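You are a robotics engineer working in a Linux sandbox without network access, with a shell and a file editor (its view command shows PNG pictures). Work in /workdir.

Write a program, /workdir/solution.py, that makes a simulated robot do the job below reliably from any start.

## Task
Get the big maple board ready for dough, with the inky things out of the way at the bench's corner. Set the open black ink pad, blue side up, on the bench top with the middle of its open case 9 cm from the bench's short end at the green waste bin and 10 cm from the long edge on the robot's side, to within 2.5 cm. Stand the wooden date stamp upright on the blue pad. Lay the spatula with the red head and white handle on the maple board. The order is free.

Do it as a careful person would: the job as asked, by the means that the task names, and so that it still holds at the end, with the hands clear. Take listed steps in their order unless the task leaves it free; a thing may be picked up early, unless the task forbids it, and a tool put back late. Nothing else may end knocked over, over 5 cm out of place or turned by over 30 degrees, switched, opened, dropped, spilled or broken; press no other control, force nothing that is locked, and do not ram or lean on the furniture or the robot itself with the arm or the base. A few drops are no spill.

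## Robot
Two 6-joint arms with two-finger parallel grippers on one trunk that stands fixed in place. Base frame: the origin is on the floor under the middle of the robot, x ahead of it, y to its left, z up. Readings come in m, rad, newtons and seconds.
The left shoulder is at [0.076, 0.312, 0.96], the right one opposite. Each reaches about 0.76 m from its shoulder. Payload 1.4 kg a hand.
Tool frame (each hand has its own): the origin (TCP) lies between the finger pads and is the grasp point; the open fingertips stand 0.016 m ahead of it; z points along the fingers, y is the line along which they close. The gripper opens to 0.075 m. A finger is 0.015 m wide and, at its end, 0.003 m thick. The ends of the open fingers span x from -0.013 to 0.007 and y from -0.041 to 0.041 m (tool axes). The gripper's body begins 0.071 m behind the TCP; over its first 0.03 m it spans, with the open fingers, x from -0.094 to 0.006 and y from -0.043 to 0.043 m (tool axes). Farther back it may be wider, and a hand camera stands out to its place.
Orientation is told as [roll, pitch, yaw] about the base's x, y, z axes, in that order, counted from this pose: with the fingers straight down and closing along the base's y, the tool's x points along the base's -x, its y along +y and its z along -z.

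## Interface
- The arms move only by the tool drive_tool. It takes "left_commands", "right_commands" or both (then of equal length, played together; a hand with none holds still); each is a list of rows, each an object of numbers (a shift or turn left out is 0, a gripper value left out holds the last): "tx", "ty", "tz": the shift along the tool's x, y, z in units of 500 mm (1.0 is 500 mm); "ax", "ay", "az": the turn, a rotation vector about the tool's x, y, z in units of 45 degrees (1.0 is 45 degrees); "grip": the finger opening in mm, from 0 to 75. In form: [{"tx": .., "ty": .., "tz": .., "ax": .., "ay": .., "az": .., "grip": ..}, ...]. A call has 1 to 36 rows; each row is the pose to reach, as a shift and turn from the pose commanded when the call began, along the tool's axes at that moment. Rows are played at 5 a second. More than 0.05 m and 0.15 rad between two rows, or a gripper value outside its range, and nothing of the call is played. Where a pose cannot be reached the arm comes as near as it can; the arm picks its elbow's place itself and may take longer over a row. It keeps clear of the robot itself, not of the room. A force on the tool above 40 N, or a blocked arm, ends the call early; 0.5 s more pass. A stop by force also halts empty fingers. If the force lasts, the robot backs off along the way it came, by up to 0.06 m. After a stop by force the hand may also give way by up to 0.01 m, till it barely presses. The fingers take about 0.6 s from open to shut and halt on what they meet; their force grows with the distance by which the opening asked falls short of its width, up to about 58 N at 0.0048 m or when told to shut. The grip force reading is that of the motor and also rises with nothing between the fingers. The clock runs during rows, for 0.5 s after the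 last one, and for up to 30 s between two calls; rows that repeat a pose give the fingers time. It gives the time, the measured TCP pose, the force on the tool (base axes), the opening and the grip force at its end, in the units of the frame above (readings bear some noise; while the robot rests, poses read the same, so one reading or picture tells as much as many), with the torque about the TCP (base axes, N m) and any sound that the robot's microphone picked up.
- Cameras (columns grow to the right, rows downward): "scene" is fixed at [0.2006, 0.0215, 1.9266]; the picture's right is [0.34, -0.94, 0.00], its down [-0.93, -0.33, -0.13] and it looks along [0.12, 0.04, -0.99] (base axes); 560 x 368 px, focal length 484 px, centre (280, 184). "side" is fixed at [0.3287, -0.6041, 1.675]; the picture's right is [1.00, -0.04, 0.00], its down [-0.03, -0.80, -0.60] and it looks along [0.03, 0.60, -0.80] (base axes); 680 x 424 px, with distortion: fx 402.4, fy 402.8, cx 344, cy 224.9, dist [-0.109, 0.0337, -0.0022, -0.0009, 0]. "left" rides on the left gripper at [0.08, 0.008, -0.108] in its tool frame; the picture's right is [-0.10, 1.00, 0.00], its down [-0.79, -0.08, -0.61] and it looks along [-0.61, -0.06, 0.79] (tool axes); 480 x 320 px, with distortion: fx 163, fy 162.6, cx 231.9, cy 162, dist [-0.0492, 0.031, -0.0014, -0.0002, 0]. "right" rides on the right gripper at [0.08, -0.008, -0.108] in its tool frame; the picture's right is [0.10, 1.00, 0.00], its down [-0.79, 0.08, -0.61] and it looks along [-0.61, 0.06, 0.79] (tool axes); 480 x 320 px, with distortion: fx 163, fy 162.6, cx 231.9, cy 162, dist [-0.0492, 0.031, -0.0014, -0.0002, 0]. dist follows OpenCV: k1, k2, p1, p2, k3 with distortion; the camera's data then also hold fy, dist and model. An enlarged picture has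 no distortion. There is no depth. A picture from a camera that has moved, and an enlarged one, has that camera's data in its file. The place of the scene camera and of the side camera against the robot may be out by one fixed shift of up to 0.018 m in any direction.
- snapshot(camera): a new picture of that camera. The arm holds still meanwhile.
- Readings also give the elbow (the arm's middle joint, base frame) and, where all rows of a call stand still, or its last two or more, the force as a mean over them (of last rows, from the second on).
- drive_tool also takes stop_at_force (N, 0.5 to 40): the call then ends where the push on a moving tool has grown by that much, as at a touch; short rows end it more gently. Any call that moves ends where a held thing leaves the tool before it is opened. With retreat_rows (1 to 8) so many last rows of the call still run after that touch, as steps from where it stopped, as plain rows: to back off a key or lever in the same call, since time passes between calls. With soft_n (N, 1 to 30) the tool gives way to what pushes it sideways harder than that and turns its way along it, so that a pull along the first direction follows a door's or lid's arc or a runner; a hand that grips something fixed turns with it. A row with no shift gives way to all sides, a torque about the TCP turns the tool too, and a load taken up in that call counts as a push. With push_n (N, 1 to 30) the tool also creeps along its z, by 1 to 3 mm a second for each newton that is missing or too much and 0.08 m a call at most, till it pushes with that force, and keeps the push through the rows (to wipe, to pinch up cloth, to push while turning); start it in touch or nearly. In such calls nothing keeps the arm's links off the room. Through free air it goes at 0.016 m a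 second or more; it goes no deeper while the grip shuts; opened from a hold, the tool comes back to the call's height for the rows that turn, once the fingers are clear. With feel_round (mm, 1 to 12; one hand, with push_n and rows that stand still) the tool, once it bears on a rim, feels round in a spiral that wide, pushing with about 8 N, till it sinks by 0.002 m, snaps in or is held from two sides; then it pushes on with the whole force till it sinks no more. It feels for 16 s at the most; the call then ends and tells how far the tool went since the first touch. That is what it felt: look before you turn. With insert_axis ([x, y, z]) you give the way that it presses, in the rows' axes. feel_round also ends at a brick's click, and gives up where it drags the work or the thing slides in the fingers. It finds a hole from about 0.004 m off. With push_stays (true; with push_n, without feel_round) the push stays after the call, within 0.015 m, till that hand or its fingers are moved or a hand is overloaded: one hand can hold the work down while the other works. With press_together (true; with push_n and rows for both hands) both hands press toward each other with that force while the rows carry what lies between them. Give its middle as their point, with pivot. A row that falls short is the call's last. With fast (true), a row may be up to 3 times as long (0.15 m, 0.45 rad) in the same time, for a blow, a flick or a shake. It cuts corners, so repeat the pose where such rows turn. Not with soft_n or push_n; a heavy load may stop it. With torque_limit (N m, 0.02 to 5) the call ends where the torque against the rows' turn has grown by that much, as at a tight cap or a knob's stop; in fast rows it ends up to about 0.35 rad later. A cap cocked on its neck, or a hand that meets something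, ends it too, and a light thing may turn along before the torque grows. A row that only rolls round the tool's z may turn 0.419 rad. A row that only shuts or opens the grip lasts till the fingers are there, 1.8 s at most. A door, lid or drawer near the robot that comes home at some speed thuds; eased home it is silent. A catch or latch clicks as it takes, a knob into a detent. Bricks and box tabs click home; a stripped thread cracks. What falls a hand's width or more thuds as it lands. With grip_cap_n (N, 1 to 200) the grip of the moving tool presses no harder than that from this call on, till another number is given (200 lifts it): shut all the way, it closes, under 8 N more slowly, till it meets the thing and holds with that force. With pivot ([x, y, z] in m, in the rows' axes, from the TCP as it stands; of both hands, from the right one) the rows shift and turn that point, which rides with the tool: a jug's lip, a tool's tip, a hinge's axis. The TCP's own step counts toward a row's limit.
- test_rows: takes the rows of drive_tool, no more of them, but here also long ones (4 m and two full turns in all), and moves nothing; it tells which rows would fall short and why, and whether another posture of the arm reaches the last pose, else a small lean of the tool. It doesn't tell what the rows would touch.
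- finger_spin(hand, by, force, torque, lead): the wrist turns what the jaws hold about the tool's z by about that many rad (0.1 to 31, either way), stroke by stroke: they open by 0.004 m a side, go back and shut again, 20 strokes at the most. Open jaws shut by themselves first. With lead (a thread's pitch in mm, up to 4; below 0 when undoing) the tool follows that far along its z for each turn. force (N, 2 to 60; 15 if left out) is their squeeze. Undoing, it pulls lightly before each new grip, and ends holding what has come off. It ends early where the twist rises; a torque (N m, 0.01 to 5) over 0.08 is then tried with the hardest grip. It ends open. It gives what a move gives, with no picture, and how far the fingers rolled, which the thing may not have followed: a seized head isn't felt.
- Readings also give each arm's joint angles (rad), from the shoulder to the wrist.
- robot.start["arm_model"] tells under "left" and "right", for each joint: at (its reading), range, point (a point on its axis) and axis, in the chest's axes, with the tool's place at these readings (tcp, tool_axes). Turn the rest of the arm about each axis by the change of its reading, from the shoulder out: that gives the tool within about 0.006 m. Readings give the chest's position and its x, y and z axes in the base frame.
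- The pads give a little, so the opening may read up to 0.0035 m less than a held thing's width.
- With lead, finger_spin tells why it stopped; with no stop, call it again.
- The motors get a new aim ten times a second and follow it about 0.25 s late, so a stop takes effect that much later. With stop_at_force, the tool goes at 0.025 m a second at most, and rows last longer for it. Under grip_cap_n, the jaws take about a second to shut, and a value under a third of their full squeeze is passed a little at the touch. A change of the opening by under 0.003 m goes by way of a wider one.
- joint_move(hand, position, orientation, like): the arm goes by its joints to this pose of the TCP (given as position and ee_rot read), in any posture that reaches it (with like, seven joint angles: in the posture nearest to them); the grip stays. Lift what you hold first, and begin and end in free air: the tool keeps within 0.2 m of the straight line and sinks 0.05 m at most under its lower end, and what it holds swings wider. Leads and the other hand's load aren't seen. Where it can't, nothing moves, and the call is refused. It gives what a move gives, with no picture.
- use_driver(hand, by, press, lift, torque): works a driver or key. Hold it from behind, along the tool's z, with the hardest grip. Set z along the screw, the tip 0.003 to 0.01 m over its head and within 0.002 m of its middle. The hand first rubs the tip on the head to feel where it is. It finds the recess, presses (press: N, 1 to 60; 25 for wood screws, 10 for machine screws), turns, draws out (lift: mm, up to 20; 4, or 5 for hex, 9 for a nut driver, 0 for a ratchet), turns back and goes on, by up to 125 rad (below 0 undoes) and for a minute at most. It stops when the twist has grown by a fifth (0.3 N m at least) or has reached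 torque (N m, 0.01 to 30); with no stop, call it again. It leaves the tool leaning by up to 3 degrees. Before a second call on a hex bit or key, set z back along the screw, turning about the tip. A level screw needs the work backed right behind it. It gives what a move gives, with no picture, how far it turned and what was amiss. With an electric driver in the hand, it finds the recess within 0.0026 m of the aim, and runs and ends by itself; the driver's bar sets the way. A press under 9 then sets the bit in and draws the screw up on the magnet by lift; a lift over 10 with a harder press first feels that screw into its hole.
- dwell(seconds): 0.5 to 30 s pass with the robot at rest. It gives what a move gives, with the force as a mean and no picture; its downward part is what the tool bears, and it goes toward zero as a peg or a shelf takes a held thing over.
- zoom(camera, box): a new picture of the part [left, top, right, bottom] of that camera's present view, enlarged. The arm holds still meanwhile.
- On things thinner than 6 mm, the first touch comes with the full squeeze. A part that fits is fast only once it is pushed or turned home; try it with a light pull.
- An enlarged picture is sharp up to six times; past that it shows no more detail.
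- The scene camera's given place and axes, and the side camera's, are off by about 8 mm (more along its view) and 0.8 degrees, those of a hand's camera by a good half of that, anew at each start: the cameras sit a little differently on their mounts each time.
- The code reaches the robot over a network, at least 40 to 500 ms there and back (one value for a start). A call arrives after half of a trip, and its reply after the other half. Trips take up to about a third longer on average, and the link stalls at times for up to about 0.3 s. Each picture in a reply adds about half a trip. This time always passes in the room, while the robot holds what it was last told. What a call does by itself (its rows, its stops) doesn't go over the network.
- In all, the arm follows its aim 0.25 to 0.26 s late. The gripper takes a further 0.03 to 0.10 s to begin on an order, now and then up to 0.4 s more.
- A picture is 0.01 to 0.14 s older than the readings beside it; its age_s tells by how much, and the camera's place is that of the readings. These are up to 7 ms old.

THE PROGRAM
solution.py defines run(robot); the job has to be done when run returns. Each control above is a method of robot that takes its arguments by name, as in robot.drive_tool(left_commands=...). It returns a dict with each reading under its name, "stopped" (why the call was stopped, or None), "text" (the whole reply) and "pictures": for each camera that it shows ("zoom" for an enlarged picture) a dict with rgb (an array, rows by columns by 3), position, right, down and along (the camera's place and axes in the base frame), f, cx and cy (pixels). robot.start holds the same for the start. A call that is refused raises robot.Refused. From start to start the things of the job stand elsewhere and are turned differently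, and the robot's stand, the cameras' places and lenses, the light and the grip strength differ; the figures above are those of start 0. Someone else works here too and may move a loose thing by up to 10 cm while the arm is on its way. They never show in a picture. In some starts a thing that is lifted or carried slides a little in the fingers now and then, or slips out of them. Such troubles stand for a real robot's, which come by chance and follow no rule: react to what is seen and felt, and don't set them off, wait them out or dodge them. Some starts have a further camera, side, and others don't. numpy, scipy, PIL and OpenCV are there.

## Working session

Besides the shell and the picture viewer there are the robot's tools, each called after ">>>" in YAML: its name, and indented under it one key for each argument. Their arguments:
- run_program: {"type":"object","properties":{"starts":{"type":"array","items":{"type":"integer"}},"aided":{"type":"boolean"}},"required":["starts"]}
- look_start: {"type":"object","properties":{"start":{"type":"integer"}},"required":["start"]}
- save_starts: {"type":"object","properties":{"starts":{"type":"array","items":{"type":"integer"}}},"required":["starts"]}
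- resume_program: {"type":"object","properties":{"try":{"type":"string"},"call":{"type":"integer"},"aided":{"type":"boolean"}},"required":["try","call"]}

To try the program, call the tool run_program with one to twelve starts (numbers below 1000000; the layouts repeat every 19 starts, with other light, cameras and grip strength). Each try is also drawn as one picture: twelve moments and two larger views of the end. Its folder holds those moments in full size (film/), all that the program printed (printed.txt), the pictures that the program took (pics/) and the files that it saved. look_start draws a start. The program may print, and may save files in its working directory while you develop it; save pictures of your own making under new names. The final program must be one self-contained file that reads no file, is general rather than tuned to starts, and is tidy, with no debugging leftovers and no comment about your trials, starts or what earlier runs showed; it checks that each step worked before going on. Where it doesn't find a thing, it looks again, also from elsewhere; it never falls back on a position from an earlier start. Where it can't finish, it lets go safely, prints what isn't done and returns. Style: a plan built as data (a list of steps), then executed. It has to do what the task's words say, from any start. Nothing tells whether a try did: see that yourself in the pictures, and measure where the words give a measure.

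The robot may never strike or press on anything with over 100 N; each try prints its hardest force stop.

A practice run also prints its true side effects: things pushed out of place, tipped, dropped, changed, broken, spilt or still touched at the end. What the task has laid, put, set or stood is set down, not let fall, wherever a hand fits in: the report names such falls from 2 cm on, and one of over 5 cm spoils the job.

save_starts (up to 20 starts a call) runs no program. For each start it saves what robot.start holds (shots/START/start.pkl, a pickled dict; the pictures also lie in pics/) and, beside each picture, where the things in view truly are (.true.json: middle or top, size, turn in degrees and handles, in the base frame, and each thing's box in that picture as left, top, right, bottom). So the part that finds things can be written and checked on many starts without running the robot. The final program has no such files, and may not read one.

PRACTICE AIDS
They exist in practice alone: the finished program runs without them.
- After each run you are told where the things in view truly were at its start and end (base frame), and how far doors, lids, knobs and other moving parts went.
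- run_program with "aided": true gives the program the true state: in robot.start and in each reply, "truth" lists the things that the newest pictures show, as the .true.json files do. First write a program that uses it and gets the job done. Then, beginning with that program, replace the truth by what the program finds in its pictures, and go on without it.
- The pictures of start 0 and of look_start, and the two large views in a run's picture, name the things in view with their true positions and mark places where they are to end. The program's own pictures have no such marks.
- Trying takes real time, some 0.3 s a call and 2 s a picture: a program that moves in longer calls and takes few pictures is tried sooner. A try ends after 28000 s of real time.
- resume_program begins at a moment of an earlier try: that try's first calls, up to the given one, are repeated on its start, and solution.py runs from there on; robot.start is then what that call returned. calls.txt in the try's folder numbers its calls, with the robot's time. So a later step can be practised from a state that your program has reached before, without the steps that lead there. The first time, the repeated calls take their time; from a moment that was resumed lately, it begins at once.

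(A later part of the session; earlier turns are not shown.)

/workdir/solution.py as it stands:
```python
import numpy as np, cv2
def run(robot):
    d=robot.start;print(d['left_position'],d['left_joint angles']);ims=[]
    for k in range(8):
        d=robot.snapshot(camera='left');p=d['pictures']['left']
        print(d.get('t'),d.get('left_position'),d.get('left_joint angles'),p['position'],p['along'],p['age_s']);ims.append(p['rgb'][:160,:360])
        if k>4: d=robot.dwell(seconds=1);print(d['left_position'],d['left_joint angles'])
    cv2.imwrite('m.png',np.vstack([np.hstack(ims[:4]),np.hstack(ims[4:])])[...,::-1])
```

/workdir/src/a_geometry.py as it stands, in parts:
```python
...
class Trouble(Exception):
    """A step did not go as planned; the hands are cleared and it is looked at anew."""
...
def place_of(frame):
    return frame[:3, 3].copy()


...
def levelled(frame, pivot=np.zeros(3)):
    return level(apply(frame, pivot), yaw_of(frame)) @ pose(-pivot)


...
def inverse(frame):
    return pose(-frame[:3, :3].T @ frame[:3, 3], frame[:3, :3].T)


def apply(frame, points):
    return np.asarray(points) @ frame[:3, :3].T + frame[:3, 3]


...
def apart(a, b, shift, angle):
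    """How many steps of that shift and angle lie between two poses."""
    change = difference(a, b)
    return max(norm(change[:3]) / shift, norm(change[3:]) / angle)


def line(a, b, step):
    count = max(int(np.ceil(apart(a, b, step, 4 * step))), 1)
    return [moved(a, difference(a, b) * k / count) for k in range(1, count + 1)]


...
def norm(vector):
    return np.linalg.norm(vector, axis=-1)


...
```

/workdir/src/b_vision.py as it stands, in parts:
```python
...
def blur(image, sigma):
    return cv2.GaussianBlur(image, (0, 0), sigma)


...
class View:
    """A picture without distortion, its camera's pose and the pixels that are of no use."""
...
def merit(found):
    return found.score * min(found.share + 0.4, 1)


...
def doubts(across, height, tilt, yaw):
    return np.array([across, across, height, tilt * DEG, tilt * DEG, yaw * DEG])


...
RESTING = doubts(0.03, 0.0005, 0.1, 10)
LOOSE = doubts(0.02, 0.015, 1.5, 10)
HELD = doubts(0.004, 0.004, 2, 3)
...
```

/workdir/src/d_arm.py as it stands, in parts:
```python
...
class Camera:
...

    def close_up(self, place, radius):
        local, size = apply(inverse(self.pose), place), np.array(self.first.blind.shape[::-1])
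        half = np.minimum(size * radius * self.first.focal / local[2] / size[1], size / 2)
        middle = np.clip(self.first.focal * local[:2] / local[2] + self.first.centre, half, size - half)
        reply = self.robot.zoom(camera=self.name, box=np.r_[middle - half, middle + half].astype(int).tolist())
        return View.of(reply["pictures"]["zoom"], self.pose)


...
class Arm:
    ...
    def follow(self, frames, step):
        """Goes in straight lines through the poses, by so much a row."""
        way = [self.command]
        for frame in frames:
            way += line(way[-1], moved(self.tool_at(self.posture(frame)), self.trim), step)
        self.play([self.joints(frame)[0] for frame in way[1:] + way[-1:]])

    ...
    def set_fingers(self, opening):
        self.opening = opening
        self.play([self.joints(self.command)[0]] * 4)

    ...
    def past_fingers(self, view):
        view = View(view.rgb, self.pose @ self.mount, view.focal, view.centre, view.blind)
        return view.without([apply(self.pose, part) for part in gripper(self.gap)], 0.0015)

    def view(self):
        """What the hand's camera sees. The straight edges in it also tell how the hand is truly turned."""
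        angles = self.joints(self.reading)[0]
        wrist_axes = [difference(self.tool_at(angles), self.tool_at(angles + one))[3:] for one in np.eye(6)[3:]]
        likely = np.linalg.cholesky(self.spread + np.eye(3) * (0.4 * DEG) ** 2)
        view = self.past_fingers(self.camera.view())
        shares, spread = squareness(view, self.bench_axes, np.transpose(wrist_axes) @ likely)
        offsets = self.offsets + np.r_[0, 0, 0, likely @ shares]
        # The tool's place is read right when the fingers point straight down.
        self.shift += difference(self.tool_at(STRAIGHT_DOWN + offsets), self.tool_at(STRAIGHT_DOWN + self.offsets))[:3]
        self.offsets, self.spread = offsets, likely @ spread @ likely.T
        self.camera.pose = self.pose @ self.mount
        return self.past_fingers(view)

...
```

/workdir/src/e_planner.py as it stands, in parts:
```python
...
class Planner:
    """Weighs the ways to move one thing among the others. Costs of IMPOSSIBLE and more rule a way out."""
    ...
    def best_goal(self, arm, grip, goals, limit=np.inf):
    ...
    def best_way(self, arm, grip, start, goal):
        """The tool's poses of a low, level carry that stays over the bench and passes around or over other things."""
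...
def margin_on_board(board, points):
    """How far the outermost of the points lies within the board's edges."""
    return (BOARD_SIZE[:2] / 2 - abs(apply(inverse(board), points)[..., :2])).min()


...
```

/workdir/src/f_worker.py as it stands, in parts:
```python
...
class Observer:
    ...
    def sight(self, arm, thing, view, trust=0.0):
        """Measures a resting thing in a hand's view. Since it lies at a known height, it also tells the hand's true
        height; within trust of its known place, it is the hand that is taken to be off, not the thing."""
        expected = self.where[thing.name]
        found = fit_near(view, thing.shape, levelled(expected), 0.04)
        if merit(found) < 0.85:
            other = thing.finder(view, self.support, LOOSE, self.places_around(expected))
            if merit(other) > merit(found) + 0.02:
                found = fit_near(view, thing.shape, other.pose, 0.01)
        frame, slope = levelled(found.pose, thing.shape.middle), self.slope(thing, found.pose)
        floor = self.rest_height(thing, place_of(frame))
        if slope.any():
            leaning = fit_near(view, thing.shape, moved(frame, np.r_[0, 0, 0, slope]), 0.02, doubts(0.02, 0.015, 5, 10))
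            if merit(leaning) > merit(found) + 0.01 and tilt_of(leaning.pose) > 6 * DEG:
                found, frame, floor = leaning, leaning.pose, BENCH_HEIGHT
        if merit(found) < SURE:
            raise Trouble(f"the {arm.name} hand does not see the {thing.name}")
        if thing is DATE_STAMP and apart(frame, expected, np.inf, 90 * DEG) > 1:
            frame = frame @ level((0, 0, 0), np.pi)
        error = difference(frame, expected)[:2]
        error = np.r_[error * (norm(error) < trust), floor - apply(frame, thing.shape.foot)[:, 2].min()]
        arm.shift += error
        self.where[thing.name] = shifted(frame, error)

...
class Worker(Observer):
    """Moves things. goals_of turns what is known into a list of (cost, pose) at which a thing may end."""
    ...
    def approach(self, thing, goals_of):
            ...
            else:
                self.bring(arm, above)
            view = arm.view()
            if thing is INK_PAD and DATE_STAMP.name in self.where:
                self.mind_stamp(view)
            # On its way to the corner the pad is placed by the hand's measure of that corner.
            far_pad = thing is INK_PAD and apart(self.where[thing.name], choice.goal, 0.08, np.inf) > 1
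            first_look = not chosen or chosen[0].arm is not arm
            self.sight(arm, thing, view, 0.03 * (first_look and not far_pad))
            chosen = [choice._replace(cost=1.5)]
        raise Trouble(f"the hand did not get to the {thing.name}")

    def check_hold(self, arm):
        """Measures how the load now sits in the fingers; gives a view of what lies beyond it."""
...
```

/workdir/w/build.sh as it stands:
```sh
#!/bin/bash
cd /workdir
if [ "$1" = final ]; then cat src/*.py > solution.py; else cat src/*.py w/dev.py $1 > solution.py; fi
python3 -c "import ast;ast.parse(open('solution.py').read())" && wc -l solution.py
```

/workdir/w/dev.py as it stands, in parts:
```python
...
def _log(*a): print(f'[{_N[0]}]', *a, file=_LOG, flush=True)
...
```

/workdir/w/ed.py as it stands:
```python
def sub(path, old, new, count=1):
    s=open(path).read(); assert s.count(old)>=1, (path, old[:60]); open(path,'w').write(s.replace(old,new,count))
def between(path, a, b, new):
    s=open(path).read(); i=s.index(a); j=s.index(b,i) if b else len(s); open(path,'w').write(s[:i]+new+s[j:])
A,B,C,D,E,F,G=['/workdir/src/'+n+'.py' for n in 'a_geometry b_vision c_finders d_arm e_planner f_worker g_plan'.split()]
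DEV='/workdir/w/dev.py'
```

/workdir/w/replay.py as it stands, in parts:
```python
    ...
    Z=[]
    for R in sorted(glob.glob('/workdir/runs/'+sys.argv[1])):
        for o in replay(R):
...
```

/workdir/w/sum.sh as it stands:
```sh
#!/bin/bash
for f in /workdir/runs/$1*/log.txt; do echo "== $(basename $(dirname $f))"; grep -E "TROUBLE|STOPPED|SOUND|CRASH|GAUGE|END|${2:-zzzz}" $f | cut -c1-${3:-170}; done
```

View /workdir/runs/017_start8/m.png

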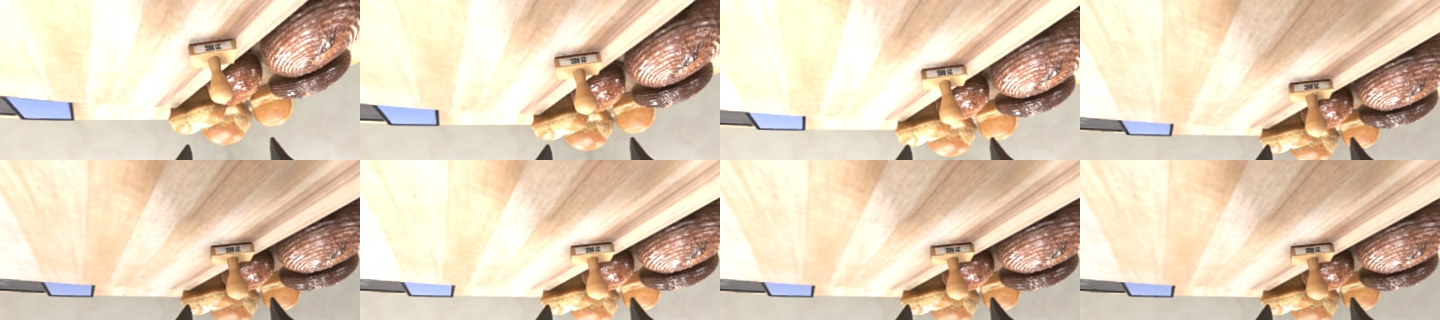

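```bash
cd /workdir && python3 - <<'E'
import sys;sys.path.insert(0,'w')
from ed import *
sub(D,'''    def close_up(self, place, radius):
        local, size''','''    def steady_view(self):
        """A hand may still be settling when its readings rest, so this waits till two views agree."""
        view = self.view()
        for _ in range(10):
            before, view = view, self.view()
            if (abs(blur(view.light - before.light, 1.5)) > 0.06).mean() < 0.002:
                break
        return view

    def close_up(self, place, radius):
        local, size''')
sub(D,'view = self.past_fingers(self.camera.view())','view = self.past_fingers(self.camera.steady_view())')
sub(B,'LOOSE = doubts(0.02, 0.015, 1.5, 10)','LOOSE = doubts(0.02, 0.009, 1.5, 10)')
E
cat > w/t.py <<'E'
from viz import *
V=[]
for f in sorted(glob.glob('/workdir/runs/017_start8/pics/*_left.json')):
    p=json.load(open(f));p['rgb']=np.array(Image.open(f[:-4]+'png').convert('RGB'));V.append(View.of(p))
for a,b in zip(V[-8:],V[-7:]):
    d=abs(blur(a.light-b.light,1.5));print([(d>t).mean().round(4) for t in (.02,.03,.04,.06)],d.max().round(3),np.median(a.light-b.light).round(4))
a=V[-1]
for s in (.5,1,2):
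    b=cv2.warpAffine(a.light,np.array([[1,0,0],[0,1,s]]),a.light.shape[::-1]);d=abs(blur(a.light-b,1.5))[20:140,30:-30];print(s,[((d>t).sum()/a.light.size).round(4) for t in (.02,.03,.04,.06)])
# grain of the cameras
G=[]
for f in sorted(glob.glob('/workdir/shots/*/pics/000_[lr]*t.png')):
    im=np.log(np.array(Image.open(f).convert('RGB')).astype(np.float32)+20).mean(2)[290:315,215:255];G.append((im-blur(im,2)).std())
im=np.log(a.rgb.astype(np.float32)+20).mean(2);print(np.percentile(G,[0,50,90,100]));im=np.log(np.array(Image.open('/workdir/runs/016_start8/pics/000_left.png').convert('RGB')).astype(np.float32)+20).mean(2)[290:315,215:255];print((im-blur(im,2)).std())
E
python3 w/t.py
```

```text
[np.float64(0.4961), np.float64(0.3355), np.float64(0.2672), np.float64(0.217)] 1.402 0.0131
[np.float64(0.5927), np.float64(0.4115), np.float64(0.3261), np.float64(0.2446)] 1.516 -0.016
[np.float64(0.8122), np.float64(0.7549), np.float64(0.6958), np.float64(0.5011)] 1.477 0.0518
[np.float64(0.7995), np.float64(0.6981), np.float64(0.4531), np.float64(0.1616)] 1.039 0.0375
[np.float64(0.8941), np.float64(0.867), np.float64(0.8259), np.float64(0.6426)] 0.096 -0.0674
[np.float64(0.8336), np.float64(0.7447), np.float64(0.5989), np.float64(0.0203)] 0.231 0.044
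[np.float64(0.0847), np.float64(0.02), np.float64(0.0081), np.float64(0.0018)] 0.102 0.0139
0.5 [np.float64(0.0444), np.float64(0.0267), np.float64(0.0179), np.float64(0.0092)]Traceback (most recent call last):
  File "/workdir/w/t.py", line 9, in <module>
    b=cv2.warpAffine(a.light,np.array([[1,0,0],[0,1,s]]),a.light.shape[::-1]);d=abs(blur(a.light-b,1.5))[20:140,30:-30];print(s,[((d>t).sum()/a.light.size).round(4) for t in (.02,.03,.04,.06)])
cv2.error: OpenCV(4.12.0) /io/opencv/modules/imgproc/src/imgwarp.cpp:2729: error: (-215:Assertion failed) (M0.type() == CV_32F || M0.type() == CV_64F) && M0.rows == 2 && M0.cols == 3 in function 'warpAffine'
```

```bash
cd /workdir && grep -n "steady_view\|^LOOSE" src/*.py; cat > w/t.py <<'E'
from viz import *
V=[]
for f in sorted(glob.glob('/workdir/runs/017_start8/pics/*_left.json')):
    p=json.load(open(f));p['rgb']=np.array(Image.open(f[:-4]+'png').convert('RGB'));V.append(View.of(p))
def flow(a,b):
    g=[cv2.equalizeHist(cv2.cvtColor(v,cv2.COLOR_RGB2GRAY)) for v in (a,b)]
    p=cv2.goodFeaturesToTrack(g[0],100,.02,8);q,ok,_=cv2.calcOpticalFlowPyrLK(*g,p,None)
    return np.percentile(norm(q-p),[50,75,90]).round(2)
def band(d): d=abs(blur(d,1)-blur(d,3));return [float((d>t).mean().round(4)) for t in (.015,.02,.03,.04,.06)]
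for a,b in zip(V[-8:],V[-7:]): print(band((a.light-b.light)),flow(a.rgb,b.rgb))
a=V[-1]
for s in (.5,1.,2.):
    b=cv2.warpAffine(a.light,np.array([[1,0,0],[0,1,s]]),a.light.shape[::-1]);d=np.zeros_like(b);d[20:140,30:-30]=(a.light-b)[20:140,30:-30];print(s,band(d))
G=[]
def grain(f): im=np.log(np.array(Image.open(f).convert('RGB')).astype(np.float32)+20).mean(2)[290:315,215:255];return (im-blur(im,2)).std()
print(np.percentile([grain(f) for f in glob.glob('/workdir/shots/*/pics/000_[lr]*t.png')],[0,50,90,100]),grain('/workdir/runs/016_start8/pics/000_left.png'))
E
python3 w/t.py
```

```text
src/b_vision.py:218:LOOSE = doubts(0.02, 0.009, 1.5, 10)
src/d_arm.py:16:    def steady_view(self):
src/d_arm.py:202:        view = self.past_fingers(self.camera.steady_view())
[0.2185, 0.1895, 0.1519, 0.1264, 0.0936] [ 8.14 12.19 14.46]
[0.2343, 0.2019, 0.1595, 0.1315, 0.098] [ 8.77 13.01 14.62]
[0.2565, 0.2195, 0.1733, 0.1429, 0.1057] [10.64 15.36 18.84]
[0.2029, 0.1674, 0.1241, 0.0968, 0.0659] [2.45 3.3  4.44]
[0.0092, 0.002, 0.0, 0.0, 0.0] [0.06 0.08 0.14]
[0.0273, 0.0154, 0.0062, 0.0025, 0.0004] [0.18 0.3  0.38]
[0.024, 0.0138, 0.0058, 0.0024, 0.0005] [0.15 0.28 0.36]
0.5 [0.0417, 0.0298, 0.0165, 0.0098, 0.004]
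1.0 [0.0742, 0.0592, 0.0417, 0.0298, 0.0165]
2.0 [0.1148, 0.0958, 0.0714, 0.0566, 0.039]
[0.0113 0.0631 0.1131 0.1544] 0.051691297
```

```bash
cd /workdir && python3 - <<'E'
import sys;sys.path.insert(0,'w')
from ed import *
sub(D,'''            if (abs(blur(view.light - before.light, 1.5)) > 0.06).mean() < 0.002:
''','''            change = view.light - before.light
            if (abs(blur(change, 1) - blur(change, 3)) > 0.08).mean() < 0.005:
''')
sub(F,'''            if merit(other) > merit(found) + 0.02:
''','''            if merit(other) > max(merit(found) + 0.02, SURE + 0.06):
''')
sub(F,'''        if merit(found) < SURE:
            raise Trouble(f"the {arm.name} hand does not see the {thing.name}")
''','''        sunk = floor - apply(frame, thing.shape.foot)[:, 2].min()
        if merit(found) < SURE or abs(arm.shift[2] + sunk) > 0.024:
            raise Trouble(f"the {arm.name} hand does not see the {thing.name}")
''')
sub(F,'floor - apply(frame, thing.shape.foot)[:, 2].min()]','sunk]')
E
sed -i "s/for R in sorted(glob.glob('\/workdir\/runs\/'+sys.argv\[1\])):/for R in [R for R in sorted(glob.glob('\/workdir\/runs\/'+sys.argv[1])) if R[-11:] not in ('015_start11','\/015_start8','\/016_start8')]:/" w/replay.py
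export OMP_NUM_THREADS=1 OPENBLAS_NUM_THREADS=1; (python3 w/replay.py '016*' > w/r1.txt 2>&1 &) ; time python3 w/replay.py '015*'; sleep 25; cat w/r1.txt; w/build.sh
```

```text
015_start2 23 right ink pad True 0.92/0.86 (14 1 0|0 0 0) [13. -5.  2.] [1.1 0.9 0.9]
015_start2 52 right ink pad True 0.95/0.86 (14 1 0|0 0 0) [12. -7.  2.] [1.  1.5 1. ]
015_start2 78 right ink pad True 0.84/0.60 (72 -2 0|-0 -0 -179) [  1. -10.   1.] [1.2 1.6 0.8]
174 [ 0.3 -1.   0.  -1.4 -1.2 -0.2] [ 6.6  3.3  0.  12.2  5.8  4. ]
016_start14 142 left date stamp True 0.90/0.87 (-25 2 0|0 0 179) [-11.   5.  -6.] [ 4.4 -1.1  1.5]
016_start57 127 left spatula True 0.76/0.59 (0 -15 0|0 0 -0) [ 0. -6. 11.] [0.2 2.4 4.7]
203 [-0.3 -0.8  0.   0.2 -2.  -0.5] [ 3.8  4.1  0.  11.9  6.9  3.9]
1435 solution.py
real	1m57.880s
user	1m47.637s
sys	0m3.285s
```

```bash
cd /workdir && python3 - <<'E'
import sys;sys.path.insert(0,'w')
from ed import *
sub(F,'''            if merit(other) > max(merit(found) + 0.02, SURE + 0.06):
''','''            turned = thing.flat and apart(other.pose, expected, np.inf, 60 * DEG) > 1
            if merit(other) > max(merit(found) + 0.02, SURE + 0.06) and not turned:
''')
sub(F,'0.03 * (first_look','0.022 * (first_look')
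E
w/build.sh; sed -n 1,60p w/dist.py; time python3 w/dist.py 1 3 | tail -8
```

```text
1436 solution.py
from plan import *
rng=np.random.default_rng(int(sys.argv[1]))
def poly(W,t): 
    s=t.shape; return apply(W.where[t.name],box(*np.linspace(s.low,s.high,12).T[:2],[0]))
L=[(s,d,T) for s,d,T in shots() if 'red spatula' in T and 'maple bench' in T and 'date stamp' in T and 'ink pad' in T and 'top' in T]
seen=set(); L=[x for x in L if not (x[0]%19 in seen or seen.add(x[0]%19))]
n=bad=0
for rep in range(int(sys.argv[2])):
  for s,d,T in L:
    W=world(d,T); t=THINGS[rng.integers(3)]; P0=W.where[t.name]
    for _ in range(300):
        a=rng.uniform(0,2*np.pi); sh=rng.uniform(.03,.1)*np.array([np.cos(a),np.sin(a),0]); W.where[t.name]=shifted(P0,sh); p=poly(W,t)
        gap=min(norm(p[:,None,:2]-poly(W,o)[None,:,:2]).min() for o in THINGS if o is not t)
        pl=Planner(W.where,t)
        if t is RED_SPATULA: ok=pl.distances(p+[0,0,.005])[1:4].min()>.015 and (p[:,0]>W.where['corner'][0,3]-.005).all()
        else: ok=margin_on_board(W.where['board'],p)>0
        if ok and gap>.02: break
    else: continue
    e=rng.normal(0,.008,3)*[1,1,.5]
    for arm in W.arms: arm.offsets[3:]=rng.normal(0,1,3)*np.array([3,1.3,2.2])*DEG; arm.shift=e+difference(arm.tool_at(STRAIGHT_DOWN+arm.offsets),arm.tool_at(STRAIGHT_DOWN))[:3]
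    n+=1; print(f'\n{s%19} {t.name} {sh[:2].round(3)} gap {gap:.3f}',end='')
    bad+=not sim(W,False)
print('\n',n,bad)
12 date stamp [-0.046 -0.034] gap 0.024
13 date stamp [ 0.027 -0.022] gap 0.056
14 date stamp [0.006 0.079] gap 0.035
15 ink pad [ 0.023 -0.072] gap 0.027
16 date stamp [0.011 0.082] gap 0.076
17 ink pad [0.011 0.071] gap 0.038
18 ink pad [0.009 0.093] gap 0.040
 57 0
real	1m25.848s
user	1m25.857s
sys	0m0.512s
```

>>> run_program:
  starts: [8,100,101,102,103,104,105,106,107,108,109,110]
  aided: true

```text
start 8: the program ran to its end; ended at 329 s after 214 calls; force stops 0; side effects: none; picture: runs/018_start8/film.png
truly, at the start (base frame, m): ink pad middle [0.531, 0.027, 0.918], turned 90.0 degrees; maple bench middle [0.769, 1.12, 0.44], turned 90.0 degrees; date stamp middle [0.693, 0.151, 0.949], turned -142.0 degrees; ink pad top [0.567, 0.027, 0.924], turned 90.0 degrees; red spatula middle [0.42, 0.147, 0.884], turned -90.0 degrees; maple board top [0.584, 0.229, 0.91], turned 90.0 degrees; maple board middle [0.604, 0.199, 0.895], turned 90.0 degrees; proofing basket middle [0.613, 0.6, 0.913], turned 80.0 degrees; proofing basket middle [0.613, 0.6, 0.932], turned 80.0 degrees; proofing basket middle [0.613, 0.6, 0.952], turned 80.0 degrees; proofing basket middle [0.613, 0.601, 0.971], turned 80.0 degrees
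truly, at the end (base frame, m): ink pad middle [0.488, -0.156, 0.888], turned 90.0 degrees; maple bench middle [0.769, 1.12, 0.44], turned 90.0 degrees; date stamp middle [0.524, -0.154, 0.933], turned -90.0 degrees; ink pad top [0.524, -0.156, 0.894], turned 90.0 degrees; red spatula middle [0.573, 0.252, 0.914], turned -45.0 degrees; maple board top [0.584, 0.229, 0.91], turned 90.0 degrees
All done.

start 100: the program ran to its end; ended at 244 s after 159 calls; force stops 0; side effects: none; picture: runs/018_start100/film.png
truly, at the start (base frame, m): ink pad middle [0.527, 0.034, 0.918], turned 90.0 degrees; maple bench middle [0.719, 1.02, 0.44], turned 90.0 degrees; date stamp middle [0.517, -0.087, 0.949], turned 118.0 degrees; ink pad top [0.563, 0.034, 0.924], turned 90.0 degrees; red spatula middle [0.37, 0.047, 0.884], turned -90.0 degrees; maple board top [0.534, 0.129, 0.91], turned 90.0 degrees; maple board middle [0.554, 0.099, 0.895], turned 90.0 degrees; proofing basket middle [0.563, 0.5, 0.913], turned 80.0 degrees; proofing basket middle [0.563, 0.5, 0.932], turned 80.0 degrees; proofing basket middle [0.563, 0.5, 0.952], turned 80.0 degrees; proofing basket middle [0.563, 0.501, 0.971], turned 80.0 degrees
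truly, at the end (base frame, m): ink pad middle [0.443, -0.26, 0.888], turned 90.0 degrees; maple bench middle [0.719, 1.02, 0.44], turned 90.0 degrees; date stamp middle [0.477, -0.263, 0.933], turned 89.0 degrees; ink pad top [0.479, -0.26, 0.894], turned 90.0 degrees; red spatula middle [0.495, 0.156, 0.914], turned -90.0 degrees; maple board top [0.534, 0.129, 0.91], turned 90.0 degrees
All done.

start 101: the program ran to its end; ended at 237 s after 172 calls; force stops 0; side effects: none; picture: runs/018_start101/film.png
truly, at the start (base frame, m): ink pad middle [0.487, 0.088, 0.918], turned 90.0 degrees; maple bench middle [0.719, 1.12, 0.44], turned 90.0 degrees; date stamp middle [0.648, 0.125, 0.949], turned -93.0 degrees; ink pad top [0.523, 0.088, 0.924], turned 90.0 degrees; red spatula middle [0.367, 0.133, 0.884], turned -89.0 degrees; maple board top [0.534, 0.229, 0.91], turned 90.0 degrees; maple board middle [0.554, 0.199, 0.895], turned 90.0 degrees; proofing basket middle [0.563, 0.6, 0.913], turned 80.0 degrees; proofing basket middle [0.563, 0.6, 0.932], turned 80.0 degrees; proofing basket middle [0.563, 0.6, 0.952], turned 80.0 degrees; proofing basket middle [0.563, 0.601, 0.971], turned 80.0 degrees; small white loaf middle [0.742, -0.048, 0.924]
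truly, at the end (base frame, m): ink pad middle [0.442, -0.165, 0.888], turned 95.0 degrees; maple bench middle [0.719, 1.12, 0.44], turned 90.0 degrees; date stamp middle [0.479, -0.161, 0.933], turned -83.0 degrees; ink pad top [0.478, -0.162, 0.894], turned 95.0 degrees; red spatula middle [0.516, 0.197, 0.914], turned -89.0 degrees; maple board top [0.534, 0.229, 0.91], turned 90.0 degrees
All done.

start 102: the program ran to its end; ended at 287 s after 207 calls; force stops 0; side effects: none; picture: runs/018_start102/film.png
truly, at the start (base frame, m): ink pad middle [0.645, -0.126, 0.918], turned 90.0 degrees; maple bench middle [0.819, 0.97, 0.44], turned 90.0 degrees; date stamp middle [0.745, -0.018, 0.949], turned -102.0 degrees; ink pad top [0.681, -0.126, 0.924], turned 90.0 degrees; red spatula middle [0.461, 0.267, 0.884], turned 89.0 degrees; maple board top [0.634, 0.079, 0.91], turned 90.0 degrees; proofing basket middle [0.663, 0.45, 0.913], turned 80.0 degrees; proofing basket middle [0.663, 0.45, 0.932], turned 80.0 degrees; proofing basket middle [0.663, 0.45, 0.952], turned 80.0 degrees; proofing basket middle [0.663, 0.451, 0.971], turned 80.0 degrees; maple board middle [0.654, 0.049, 0.895], turned 90.0 degrees
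truly, at the end (base frame, m): ink pad middle [0.543, -0.305, 0.888], turned 92.0 degrees; maple bench middle [0.819, 0.97, 0.44], turned 90.0 degrees; date stamp middle [0.578, -0.305, 0.933], turned -83.0 degrees; ink pad top [0.579, -0.304, 0.894], turned 92.0 degrees; red spatula middle [0.569, 0.148, 0.914], turned 89.0 degrees; maple board top [0.634, 0.079, 0.91], turned 90.0 degrees
All done.

start 103: the program ran to its end; ended at 305 s after 222 calls; force stops 0; side effects: none; picture: runs/018_start103/film.png
truly, at the start (base frame, m): ink pad middle [0.531, 0.027, 0.918], turned 90.0 degrees; maple bench middle [0.769, 1.12, 0.44], turned 90.0 degrees; date stamp middle [0.693, 0.151, 0.949], turned -142.0 degrees; ink pad top [0.567, 0.027, 0.924], turned 90.0 degrees; red spatula middle [0.42, 0.147, 0.884], turned -90.0 degrees; maple board top [0.584, 0.229, 0.91], turned 90.0 degrees; maple board middle [0.604, 0.199, 0.895], turned 90.0 degrees; proofing basket middle [0.613, 0.6, 0.913], turned 80.0 degrees; proofing basket middle [0.613, 0.6, 0.932], turned 80.0 degrees; proofing basket middle [0.613, 0.6, 0.952], turned 80.0 degrees; proofing basket middle [0.613, 0.601, 0.971], turned 80.0 degrees
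truly, at the end (base frame, m): ink pad middle [0.49, -0.155, 0.888], turned 92.0 degrees; maple bench middle [0.769, 1.12, 0.44], turned 90.0 degrees; date stamp middle [0.524, -0.152, 0.933], turned -89.0 degrees; ink pad top [0.526, -0.154, 0.894], turned 92.0 degrees; red spatula middle [0.572, 0.25, 0.914], turned -45.0 degrees; maple board top [0.584, 0.229, 0.91], turned 90.0 degrees
All done.

start 104: the program ran to its end; ended at 209 s after 153 calls; force stops 0; side effects: none; picture: runs/018_start104/film.png
truly, at the start (base frame, m): ink pad middle [0.502, -0.084, 0.918], turned 90.0 degrees; maple bench middle [0.719, 0.97, 0.44], turned 90.0 degrees; date stamp middle [0.643, -0.087, 0.949], turned 82.0 degrees; ink pad top [0.538, -0.084, 0.924], turned 90.0 degrees; red spatula middle [0.366, 0.297, 0.884], turned 86.0 degrees; maple board top [0.534, 0.079, 0.91], turned 90.0 degrees; proofing basket middle [0.563, 0.45, 0.913], turned 80.0 degrees; proofing basket middle [0.563, 0.45, 0.932], turned 80.0 degrees; proofing basket middle [0.563, 0.45, 0.952], turned 80.0 degrees; proofing basket middle [0.563, 0.451, 0.971], turned 80.0 degrees; maple board middle [0.554, 0.049, 0.895], turned 90.0 degrees
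truly, at the end (base frame, m): ink pad middle [0.441, -0.309, 0.888], turned 88.0 degrees; maple bench middle [0.719, 0.97, 0.44], turned 90.0 degrees; date stamp middle [0.481, -0.313, 0.933], turned 88.0 degrees; ink pad top [0.477, -0.31, 0.894], turned 88.0 degrees; red spatula middle [0.49, 0.1, 0.914], turned 86.0 degrees; maple board top [0.534, 0.079, 0.91], turned 90.0 degrees
All done.

start 105: the program ran to its end; ended at 234 s after 170 calls; force stops 0; side effects: none; picture: runs/018_start105/film.png
truly, at the start (base frame, m): ink pad middle [0.484, 0.035, 0.918], turned 90.0 degrees; maple bench middle [0.719, 1.07, 0.44], turned 90.0 degrees; date stamp middle [0.628, 0.056, 0.949], turned -109.0 degrees; ink pad top [0.52, 0.035, 0.924], turned 90.0 degrees; red spatula middle [0.366, 0.17, 0.884], turned -85.0 degrees; maple board top [0.534, 0.179, 0.91], turned 90.0 degrees; maple board middle [0.554, 0.149, 0.895], turned 90.0 degrees; proofing basket middle [0.563, 0.55, 0.913], turned 80.0 degrees; proofing basket middle [0.563, 0.55, 0.932], turned 80.0 degrees; proofing basket middle [0.563, 0.55, 0.952], turned 80.0 degrees; proofing basket middle [0.563, 0.551, 0.971], turned 80.0 degrees
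truly, at the end (base frame, m): ink pad middle [0.442, -0.208, 0.888], turned 89.0 degrees; maple bench middle [0.719, 1.07, 0.44], turned 90.0 degrees; date stamp middle [0.475, -0.206, 0.933], turned -92.0 degrees; ink pad top [0.478, -0.209, 0.894], turned 89.0 degrees; red spatula middle [0.524, 0.207, 0.914], turned -86.0 degrees; maple board top [0.534, 0.179, 0.91], turned 90.0 degrees
All done.

start 106: the program ran to its end; ended at 257 s after 171 calls; force stops 0; side effects: none; picture: runs/018_start106/film.png
truly, at the start (base frame, m): ink pad middle [0.568, 0.005, 0.918], turned 90.0 degrees; maple bench middle [0.719, 1.12, 0.44], turned 90.0 degrees; date stamp middle [0.607, 0.127, 0.949], turned -133.0 degrees; ink pad top [0.604, 0.005, 0.924], turned 90.0 degrees; red spatula middle [0.37, 0.147, 0.884], turned -90.0 degrees; maple board top [0.534, 0.229, 0.91], turned 90.0 degrees; maple board middle [0.554, 0.199, 0.895], turned 90.0 degrees; proofing basket middle [0.563, 0.6, 0.913], turned 80.0 degrees; proofing basket middle [0.563, 0.6, 0.932], turned 80.0 degrees; proofing basket middle [0.563, 0.6, 0.952], turned 80.0 degrees; proofing basket middle [0.563, 0.601, 0.971], turned 80.0 degrees; small white loaf middle [0.742, -0.048, 0.924]
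truly, at the end (base frame, m): ink pad middle [0.44, -0.159, 0.888], turned 89.0 degrees; maple bench middle [0.719, 1.12, 0.44], turned 90.0 degrees; date stamp middle [0.472, -0.157, 0.933], turned -93.0 degrees; ink pad top [0.476, -0.16, 0.894], turned 89.0 degrees; red spatula middle [0.498, 0.254, 0.914], turned -89.0 degrees; maple board top [0.534, 0.229, 0.91], turned 90.0 degrees
All done.

start 107: the program ran to its end; ended at 281 s after 157 calls; force stops 0; side effects: none; picture: runs/018_start107/film.png
truly, at the start (base frame, m): ink pad middle [0.473, 0.004, 0.918], turned 90.0 degrees; maple bench middle [0.719, 1.12, 0.44], turned 90.0 degrees; date stamp middle [0.643, 0.112, 0.949], turned 21.0 degrees; ink pad top [0.509, 0.004, 0.924], turned 90.0 degrees; red spatula middle [0.37, 0.147, 0.884], turned -90.0 degrees; maple board top [0.534, 0.229, 0.91], turned 90.0 degrees; maple board middle [0.554, 0.199, 0.895], turned 90.0 degrees; proofing basket middle [0.563, 0.6, 0.913], turned 80.0 degrees; proofing basket middle [0.563, 0.6, 0.932], turned 80.0 degrees; proofing basket middle [0.563, 0.6, 0.952], turned 80.0 degrees; proofing basket middle [0.563, 0.601, 0.971], turned 80.0 degrees; small white loaf middle [0.742, -0.048, 0.924]
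truly, at the end (base frame, m): ink pad middle [0.437, -0.158, 0.888], turned 91.0 degrees; maple bench middle [0.719, 1.12, 0.44], turned 90.0 degrees; date stamp middle [0.47, -0.157, 0.933], turned -88.0 degrees; ink pad top [0.473, -0.157, 0.894], turned 91.0 degrees; red spatula middle [0.524, 0.208, 0.914], turned -90.0 degrees; maple board top [0.534, 0.229, 0.91], turned 90.0 degrees
All done.

start 108: the program ran to its end; ended at 235 s after 158 calls; force stops 0; side effects: none; picture: runs/018_start108/film.png
truly, at the start (base frame, m): ink pad middle [0.547, -0.141, 0.918], turned 90.0 degrees; maple bench middle [0.769, 0.92, 0.44], turned 90.0 degrees; date stamp middle [0.673, -0.08, 0.949], turned 70.0 degrees; ink pad top [0.583, -0.141, 0.924], turned 90.0 degrees; red spatula middle [0.415, 0.255, 0.884], turned 85.0 degrees; maple board top [0.584, 0.029, 0.91], turned 90.0 degrees; proofing basket middle [0.613, 0.4, 0.913], turned 80.0 degrees; proofing basket middle [0.613, 0.4, 0.932], turned 80.0 degrees; proofing basket middle [0.613, 0.4, 0.952], turned 80.0 degrees; proofing basket middle [0.613, 0.401, 0.971], turned 80.0 degrees; maple board middle [0.604, -0.001, 0.895], turned 90.0 degrees; measuring jug middle [0.5, 0.69, 0.952], turned 110.0 degrees
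truly, at the end (base frame, m): ink pad middle [0.485, -0.359, 0.888], turned 92.0 degrees; maple bench middle [0.769, 0.92, 0.44], turned 90.0 degrees; date stamp middle [0.518, -0.364, 0.933], turned 95.0 degrees; ink pad top [0.521, -0.358, 0.894], turned 92.0 degrees; red spatula middle [0.515, 0.099, 0.914], turned 85.0 degrees; maple board top [0.584, 0.029, 0.91], turned 90.0 degrees
All done.

start 109: the program ran to its end; ended at 235 s after 166 calls; force stops 0; side effects: none; picture: runs/018_start109/film.png
truly, at the start (base frame, m): ink pad middle [0.521, 0.077, 0.918], turned 90.0 degrees; maple bench middle [0.719, 1.07, 0.44], turned 90.0 degrees; date stamp middle [0.654, 0.033, 0.949], turned -177.0 degrees; ink pad top [0.557, 0.077, 0.924], turned 90.0 degrees; red spatula middle [0.354, 0.045, 0.884], turned -90.0 degrees; maple board top [0.534, 0.179, 0.91], turned 90.0 degrees; maple board middle [0.554, 0.149, 0.895], turned 90.0 degrees; proofing basket middle [0.563, 0.55, 0.913], turned 80.0 degrees; proofing basket middle [0.563, 0.55, 0.932], turned 80.0 degrees; proofing basket middle [0.563, 0.55, 0.952], turned 80.0 degrees; proofing basket middle [0.563, 0.551, 0.971], turned 80.0 degrees
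truly, at the end (base frame, m): ink pad middle [0.443, -0.209, 0.888], turned 91.0 degrees; maple bench middle [0.719, 1.07, 0.44], turned 90.0 degrees; date stamp middle [0.476, -0.211, 0.933], turned 103.0 degrees; ink pad top [0.479, -0.208, 0.894], turned 91.0 degrees; red spatula middle [0.498, 0.209, 0.914], turned -90.0 degrees; maple board top [0.534, 0.179, 0.91], turned 90.0 degrees
All done.

start 110: the program ran to its end; ended at 228 s after 160 calls; force stops 0; side effects: none; picture: runs/018_start110/film.png
truly, at the start (base frame, m): ink pad middle [0.464, -0.004, 0.918], turned 90.0 degrees; maple bench middle [0.719, 1.02, 0.44], turned 90.0 degrees; date stamp middle [0.627, 0.019, 0.949], turned 7.0 degrees; ink pad top [0.5, -0.004, 0.924], turned 90.0 degrees; red spatula middle [0.37, 0.047, 0.884], turned -90.0 degrees; maple board top [0.534, 0.129, 0.91], turned 90.0 degrees; maple board middle [0.554, 0.099, 0.895], turned 90.0 degrees; proofing basket middle [0.563, 0.5, 0.913], turned 80.0 degrees; proofing basket middle [0.563, 0.5, 0.932], turned 80.0 degrees; proofing basket middle [0.563, 0.5, 0.952], turned 80.0 degrees; proofing basket middle [0.563, 0.501, 0.971], turned 80.0 degrees
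truly, at the end (base frame, m): ink pad middle [0.436, -0.256, 0.888], turned 92.0 degrees; maple bench middle [0.719, 1.02, 0.44], turned 90.0 degrees; date stamp middle [0.466, -0.246, 0.933], turned -89.0 degrees; ink pad top [0.472, -0.255, 0.894], turned 92.0 degrees; red spatula middle [0.502, 0.147, 0.914], turned -90.0 degrees; maple board top [0.534, 0.129, 0.91], turned 90.0 degrees
All done.
```

```bash
cd /workdir && cp -r src bak/src_018 && w/sum.sh 018 | grep -v "GAUGE scene"
```

```text
== 018_start100
[68] GAUGE [4. 2. 0.] true [3. 0. 0.]
[159] END t None pad [5. 0. 0.] yaw 0 stamp [-2. -3.  0.] yaw -1 tilt 0 spatula [-59.  57.   0.]
== 018_start101
[77] GAUGE [ 3. -3.  0.] true [ 3. -4.  0.]
[172] END t None pad [ 4. -5.  0.] yaw 5 stamp [1. 1. 0.] yaw 2 tilt 0 spatula [-38.  -2.   0.]
== 018_start102
[67] GAUGE [0. 4. 0.] true [0. 3. 0.]
[207] END t None pad [5. 5. 0.] yaw 2 stamp [-1. -1.  0.] yaw 5 tilt 0 spatula [-85.  99.   0.]
== 018_start103
[74] GAUGE [0. 4. 0.] true [1. 4. 0.]
[222] END t None pad [2. 5. 0.] yaw 2 stamp [-2.  2.  0.] yaw -1 tilt 0 spatula [-32.  51.   0.]
== 018_start104
[67] GAUGE [-1.  0.  0.] true [-2.  0.  0.]
[153] END t None pad [3. 1. 0.] yaw -2 stamp [ 4. -3.  0.] yaw 0 tilt 0 spatula [-64.  51.   0.]
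== 018_start105
[66] GAUGE [2. 5. 0.] true [2. 4. 0.]
[170] END t None pad [4. 2. 0.] yaw -1 stamp [-3.  3.  0.] yaw -1 tilt 0 spatula [-30.  58.   0.]
== 018_start106
[67] GAUGE [1. 2. 0.] true [1. 2. 0.]
[171] END t None pad [2. 1. 0.] yaw -1 stamp [-4.  3.  0.] yaw -2 tilt 0 spatula [-56.  55.   0.]
== 018_start107
[69] GAUGE [-3.  6.  0.] true [-3.  4.  0.]
[157] END t None pad [-1.  2.  0.] yaw 1 stamp [-3.  0.  0.] yaw 1 tilt 0 spatula [-30.   9.   0.]
== 018_start108
[67] GAUGE [-6.  2.  0.] true [-6.  0.  0.]
[158] END t None pad [-3.  1.  0.] yaw 2 stamp [-3. -6.  0.] yaw 3 tilt 0 spatula [-89. 100.   0.]
== 018_start109
[74] GAUGE [4. 3. 0.] true [4. 2. 0.]
[166] END t None pad [5. 1. 0.] yaw 1 stamp [-3. -3.  0.] yaw 12 tilt 0 spatula [-56.  60.   0.]
== 018_start110
[65] GAUGE [-7.  6.  0.] true [-6.  6.  0.]
[160] END t None pad [-2.  4.  0.] yaw 2 stamp [-6.  9.  0.] yaw -1 tilt 0 spatula [-52.  48.   0.]
== 018_start8
[66] GAUGE [1. 4. 0.] true [-1.  3.  0.]
[214] END t None pad [-0.  4.  0.] yaw 0 stamp [0. 2. 0.] yaw 0 tilt 0 spatula [-31.  53.   0.]
```

```bash
cd /workdir && grep -h -B3 "left the tool\|no longer" runs/01[2-8]*/log.txt | grep "TROUBLE in check_hold" | sed 's/.*check_hold//' | sort | uniq -c; grep -h "DID" runs/01[2-8]*/log.txt | sed 's/.*DID//' | sort | uniq -c; grep "hold date" runs/01[5-8]*/log.txt | awk '{for(i=1;i<=NF;i++) if($i=="tilt" && $(i+1)+0>5 && i>20) print}' | cut -c1-200 | head
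cat > w/x2.py <<'E'


# ---- test: lets each thing go once on the way
_done = set(); _carry = Worker.carry
def _drop_carry(self, arm, goals_of):
    if arm.load.name in _done: return _carry(self, arm, goals_of)
    _done.add(arm.load.name); rng = np.random.default_rng(int(abs(arm.reading[0, 3]) * 1e6))
    self.check_hold(arm)
    planner, now = Planner(self.where, arm.load), arm.pose @ inverse(arm.grip)
    goal = planner.best_goal(arm, arm.grip, goals_of(self.where)).goal
    way = planner.best_way(arm, arm.grip, levelled(now), goal)
    fine = way[:1] + [f for a, b in zip(way, way[1:]) for f in line(a, b, 0.012)]
    m = np.array([margin_on_board(self.where['board'], place_of(f @ inverse(arm.grip))) for f in fine])
    k = int(np.argmin(abs(m - rng.uniform(-.04, .0) * (1 if arm.load is INK_PAD else .4)))) if arm.load.flat else int(rng.integers(1, len(fine)))
    arm.follow(fine[:k + 1], 0.014)
    arm.set_fingers(arm.gap + 0.008); arm.set_fingers(0)
    _log('DROPPED', arm.load.name, k, len(fine), '%.3f' % m[k])
    arm.follow(fine[k:k + 2], 0.014)
    raise Trouble('test drop')
Worker.carry = _drop_carry
E
w/build.sh w/x2.py
```

```text
      7  the ink pad is no longer in the hand
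      3  the spatula is no longer in the hand
     45  date stamp
     41  ink pad
     40  spatula
runs/016_start7/log.txt:[80] hold date stamp 0.66/0.82 change (7 0 5 | 1.0 -5.0 3.6) tilt 5.3 err (1 10 6 | 8.1 1.2 -177.8) TRUE [0.747, -0.019, 0.971] yaw -101.0 tilt 10 z [0.928, 1.015]
runs/016_start7/log.txt:[82] hold date stamp 0.83/0.83 change (-5 -4 -1 | -5.5 3.6 -3.0) tilt 5.9 err (-7 4 2 | 4.4 8.1 178.2) TRUE [0.591, -0.106, 0.979] yaw -119.0 tilt 7 z [0.936, 1.022]
1456 solution.py
```

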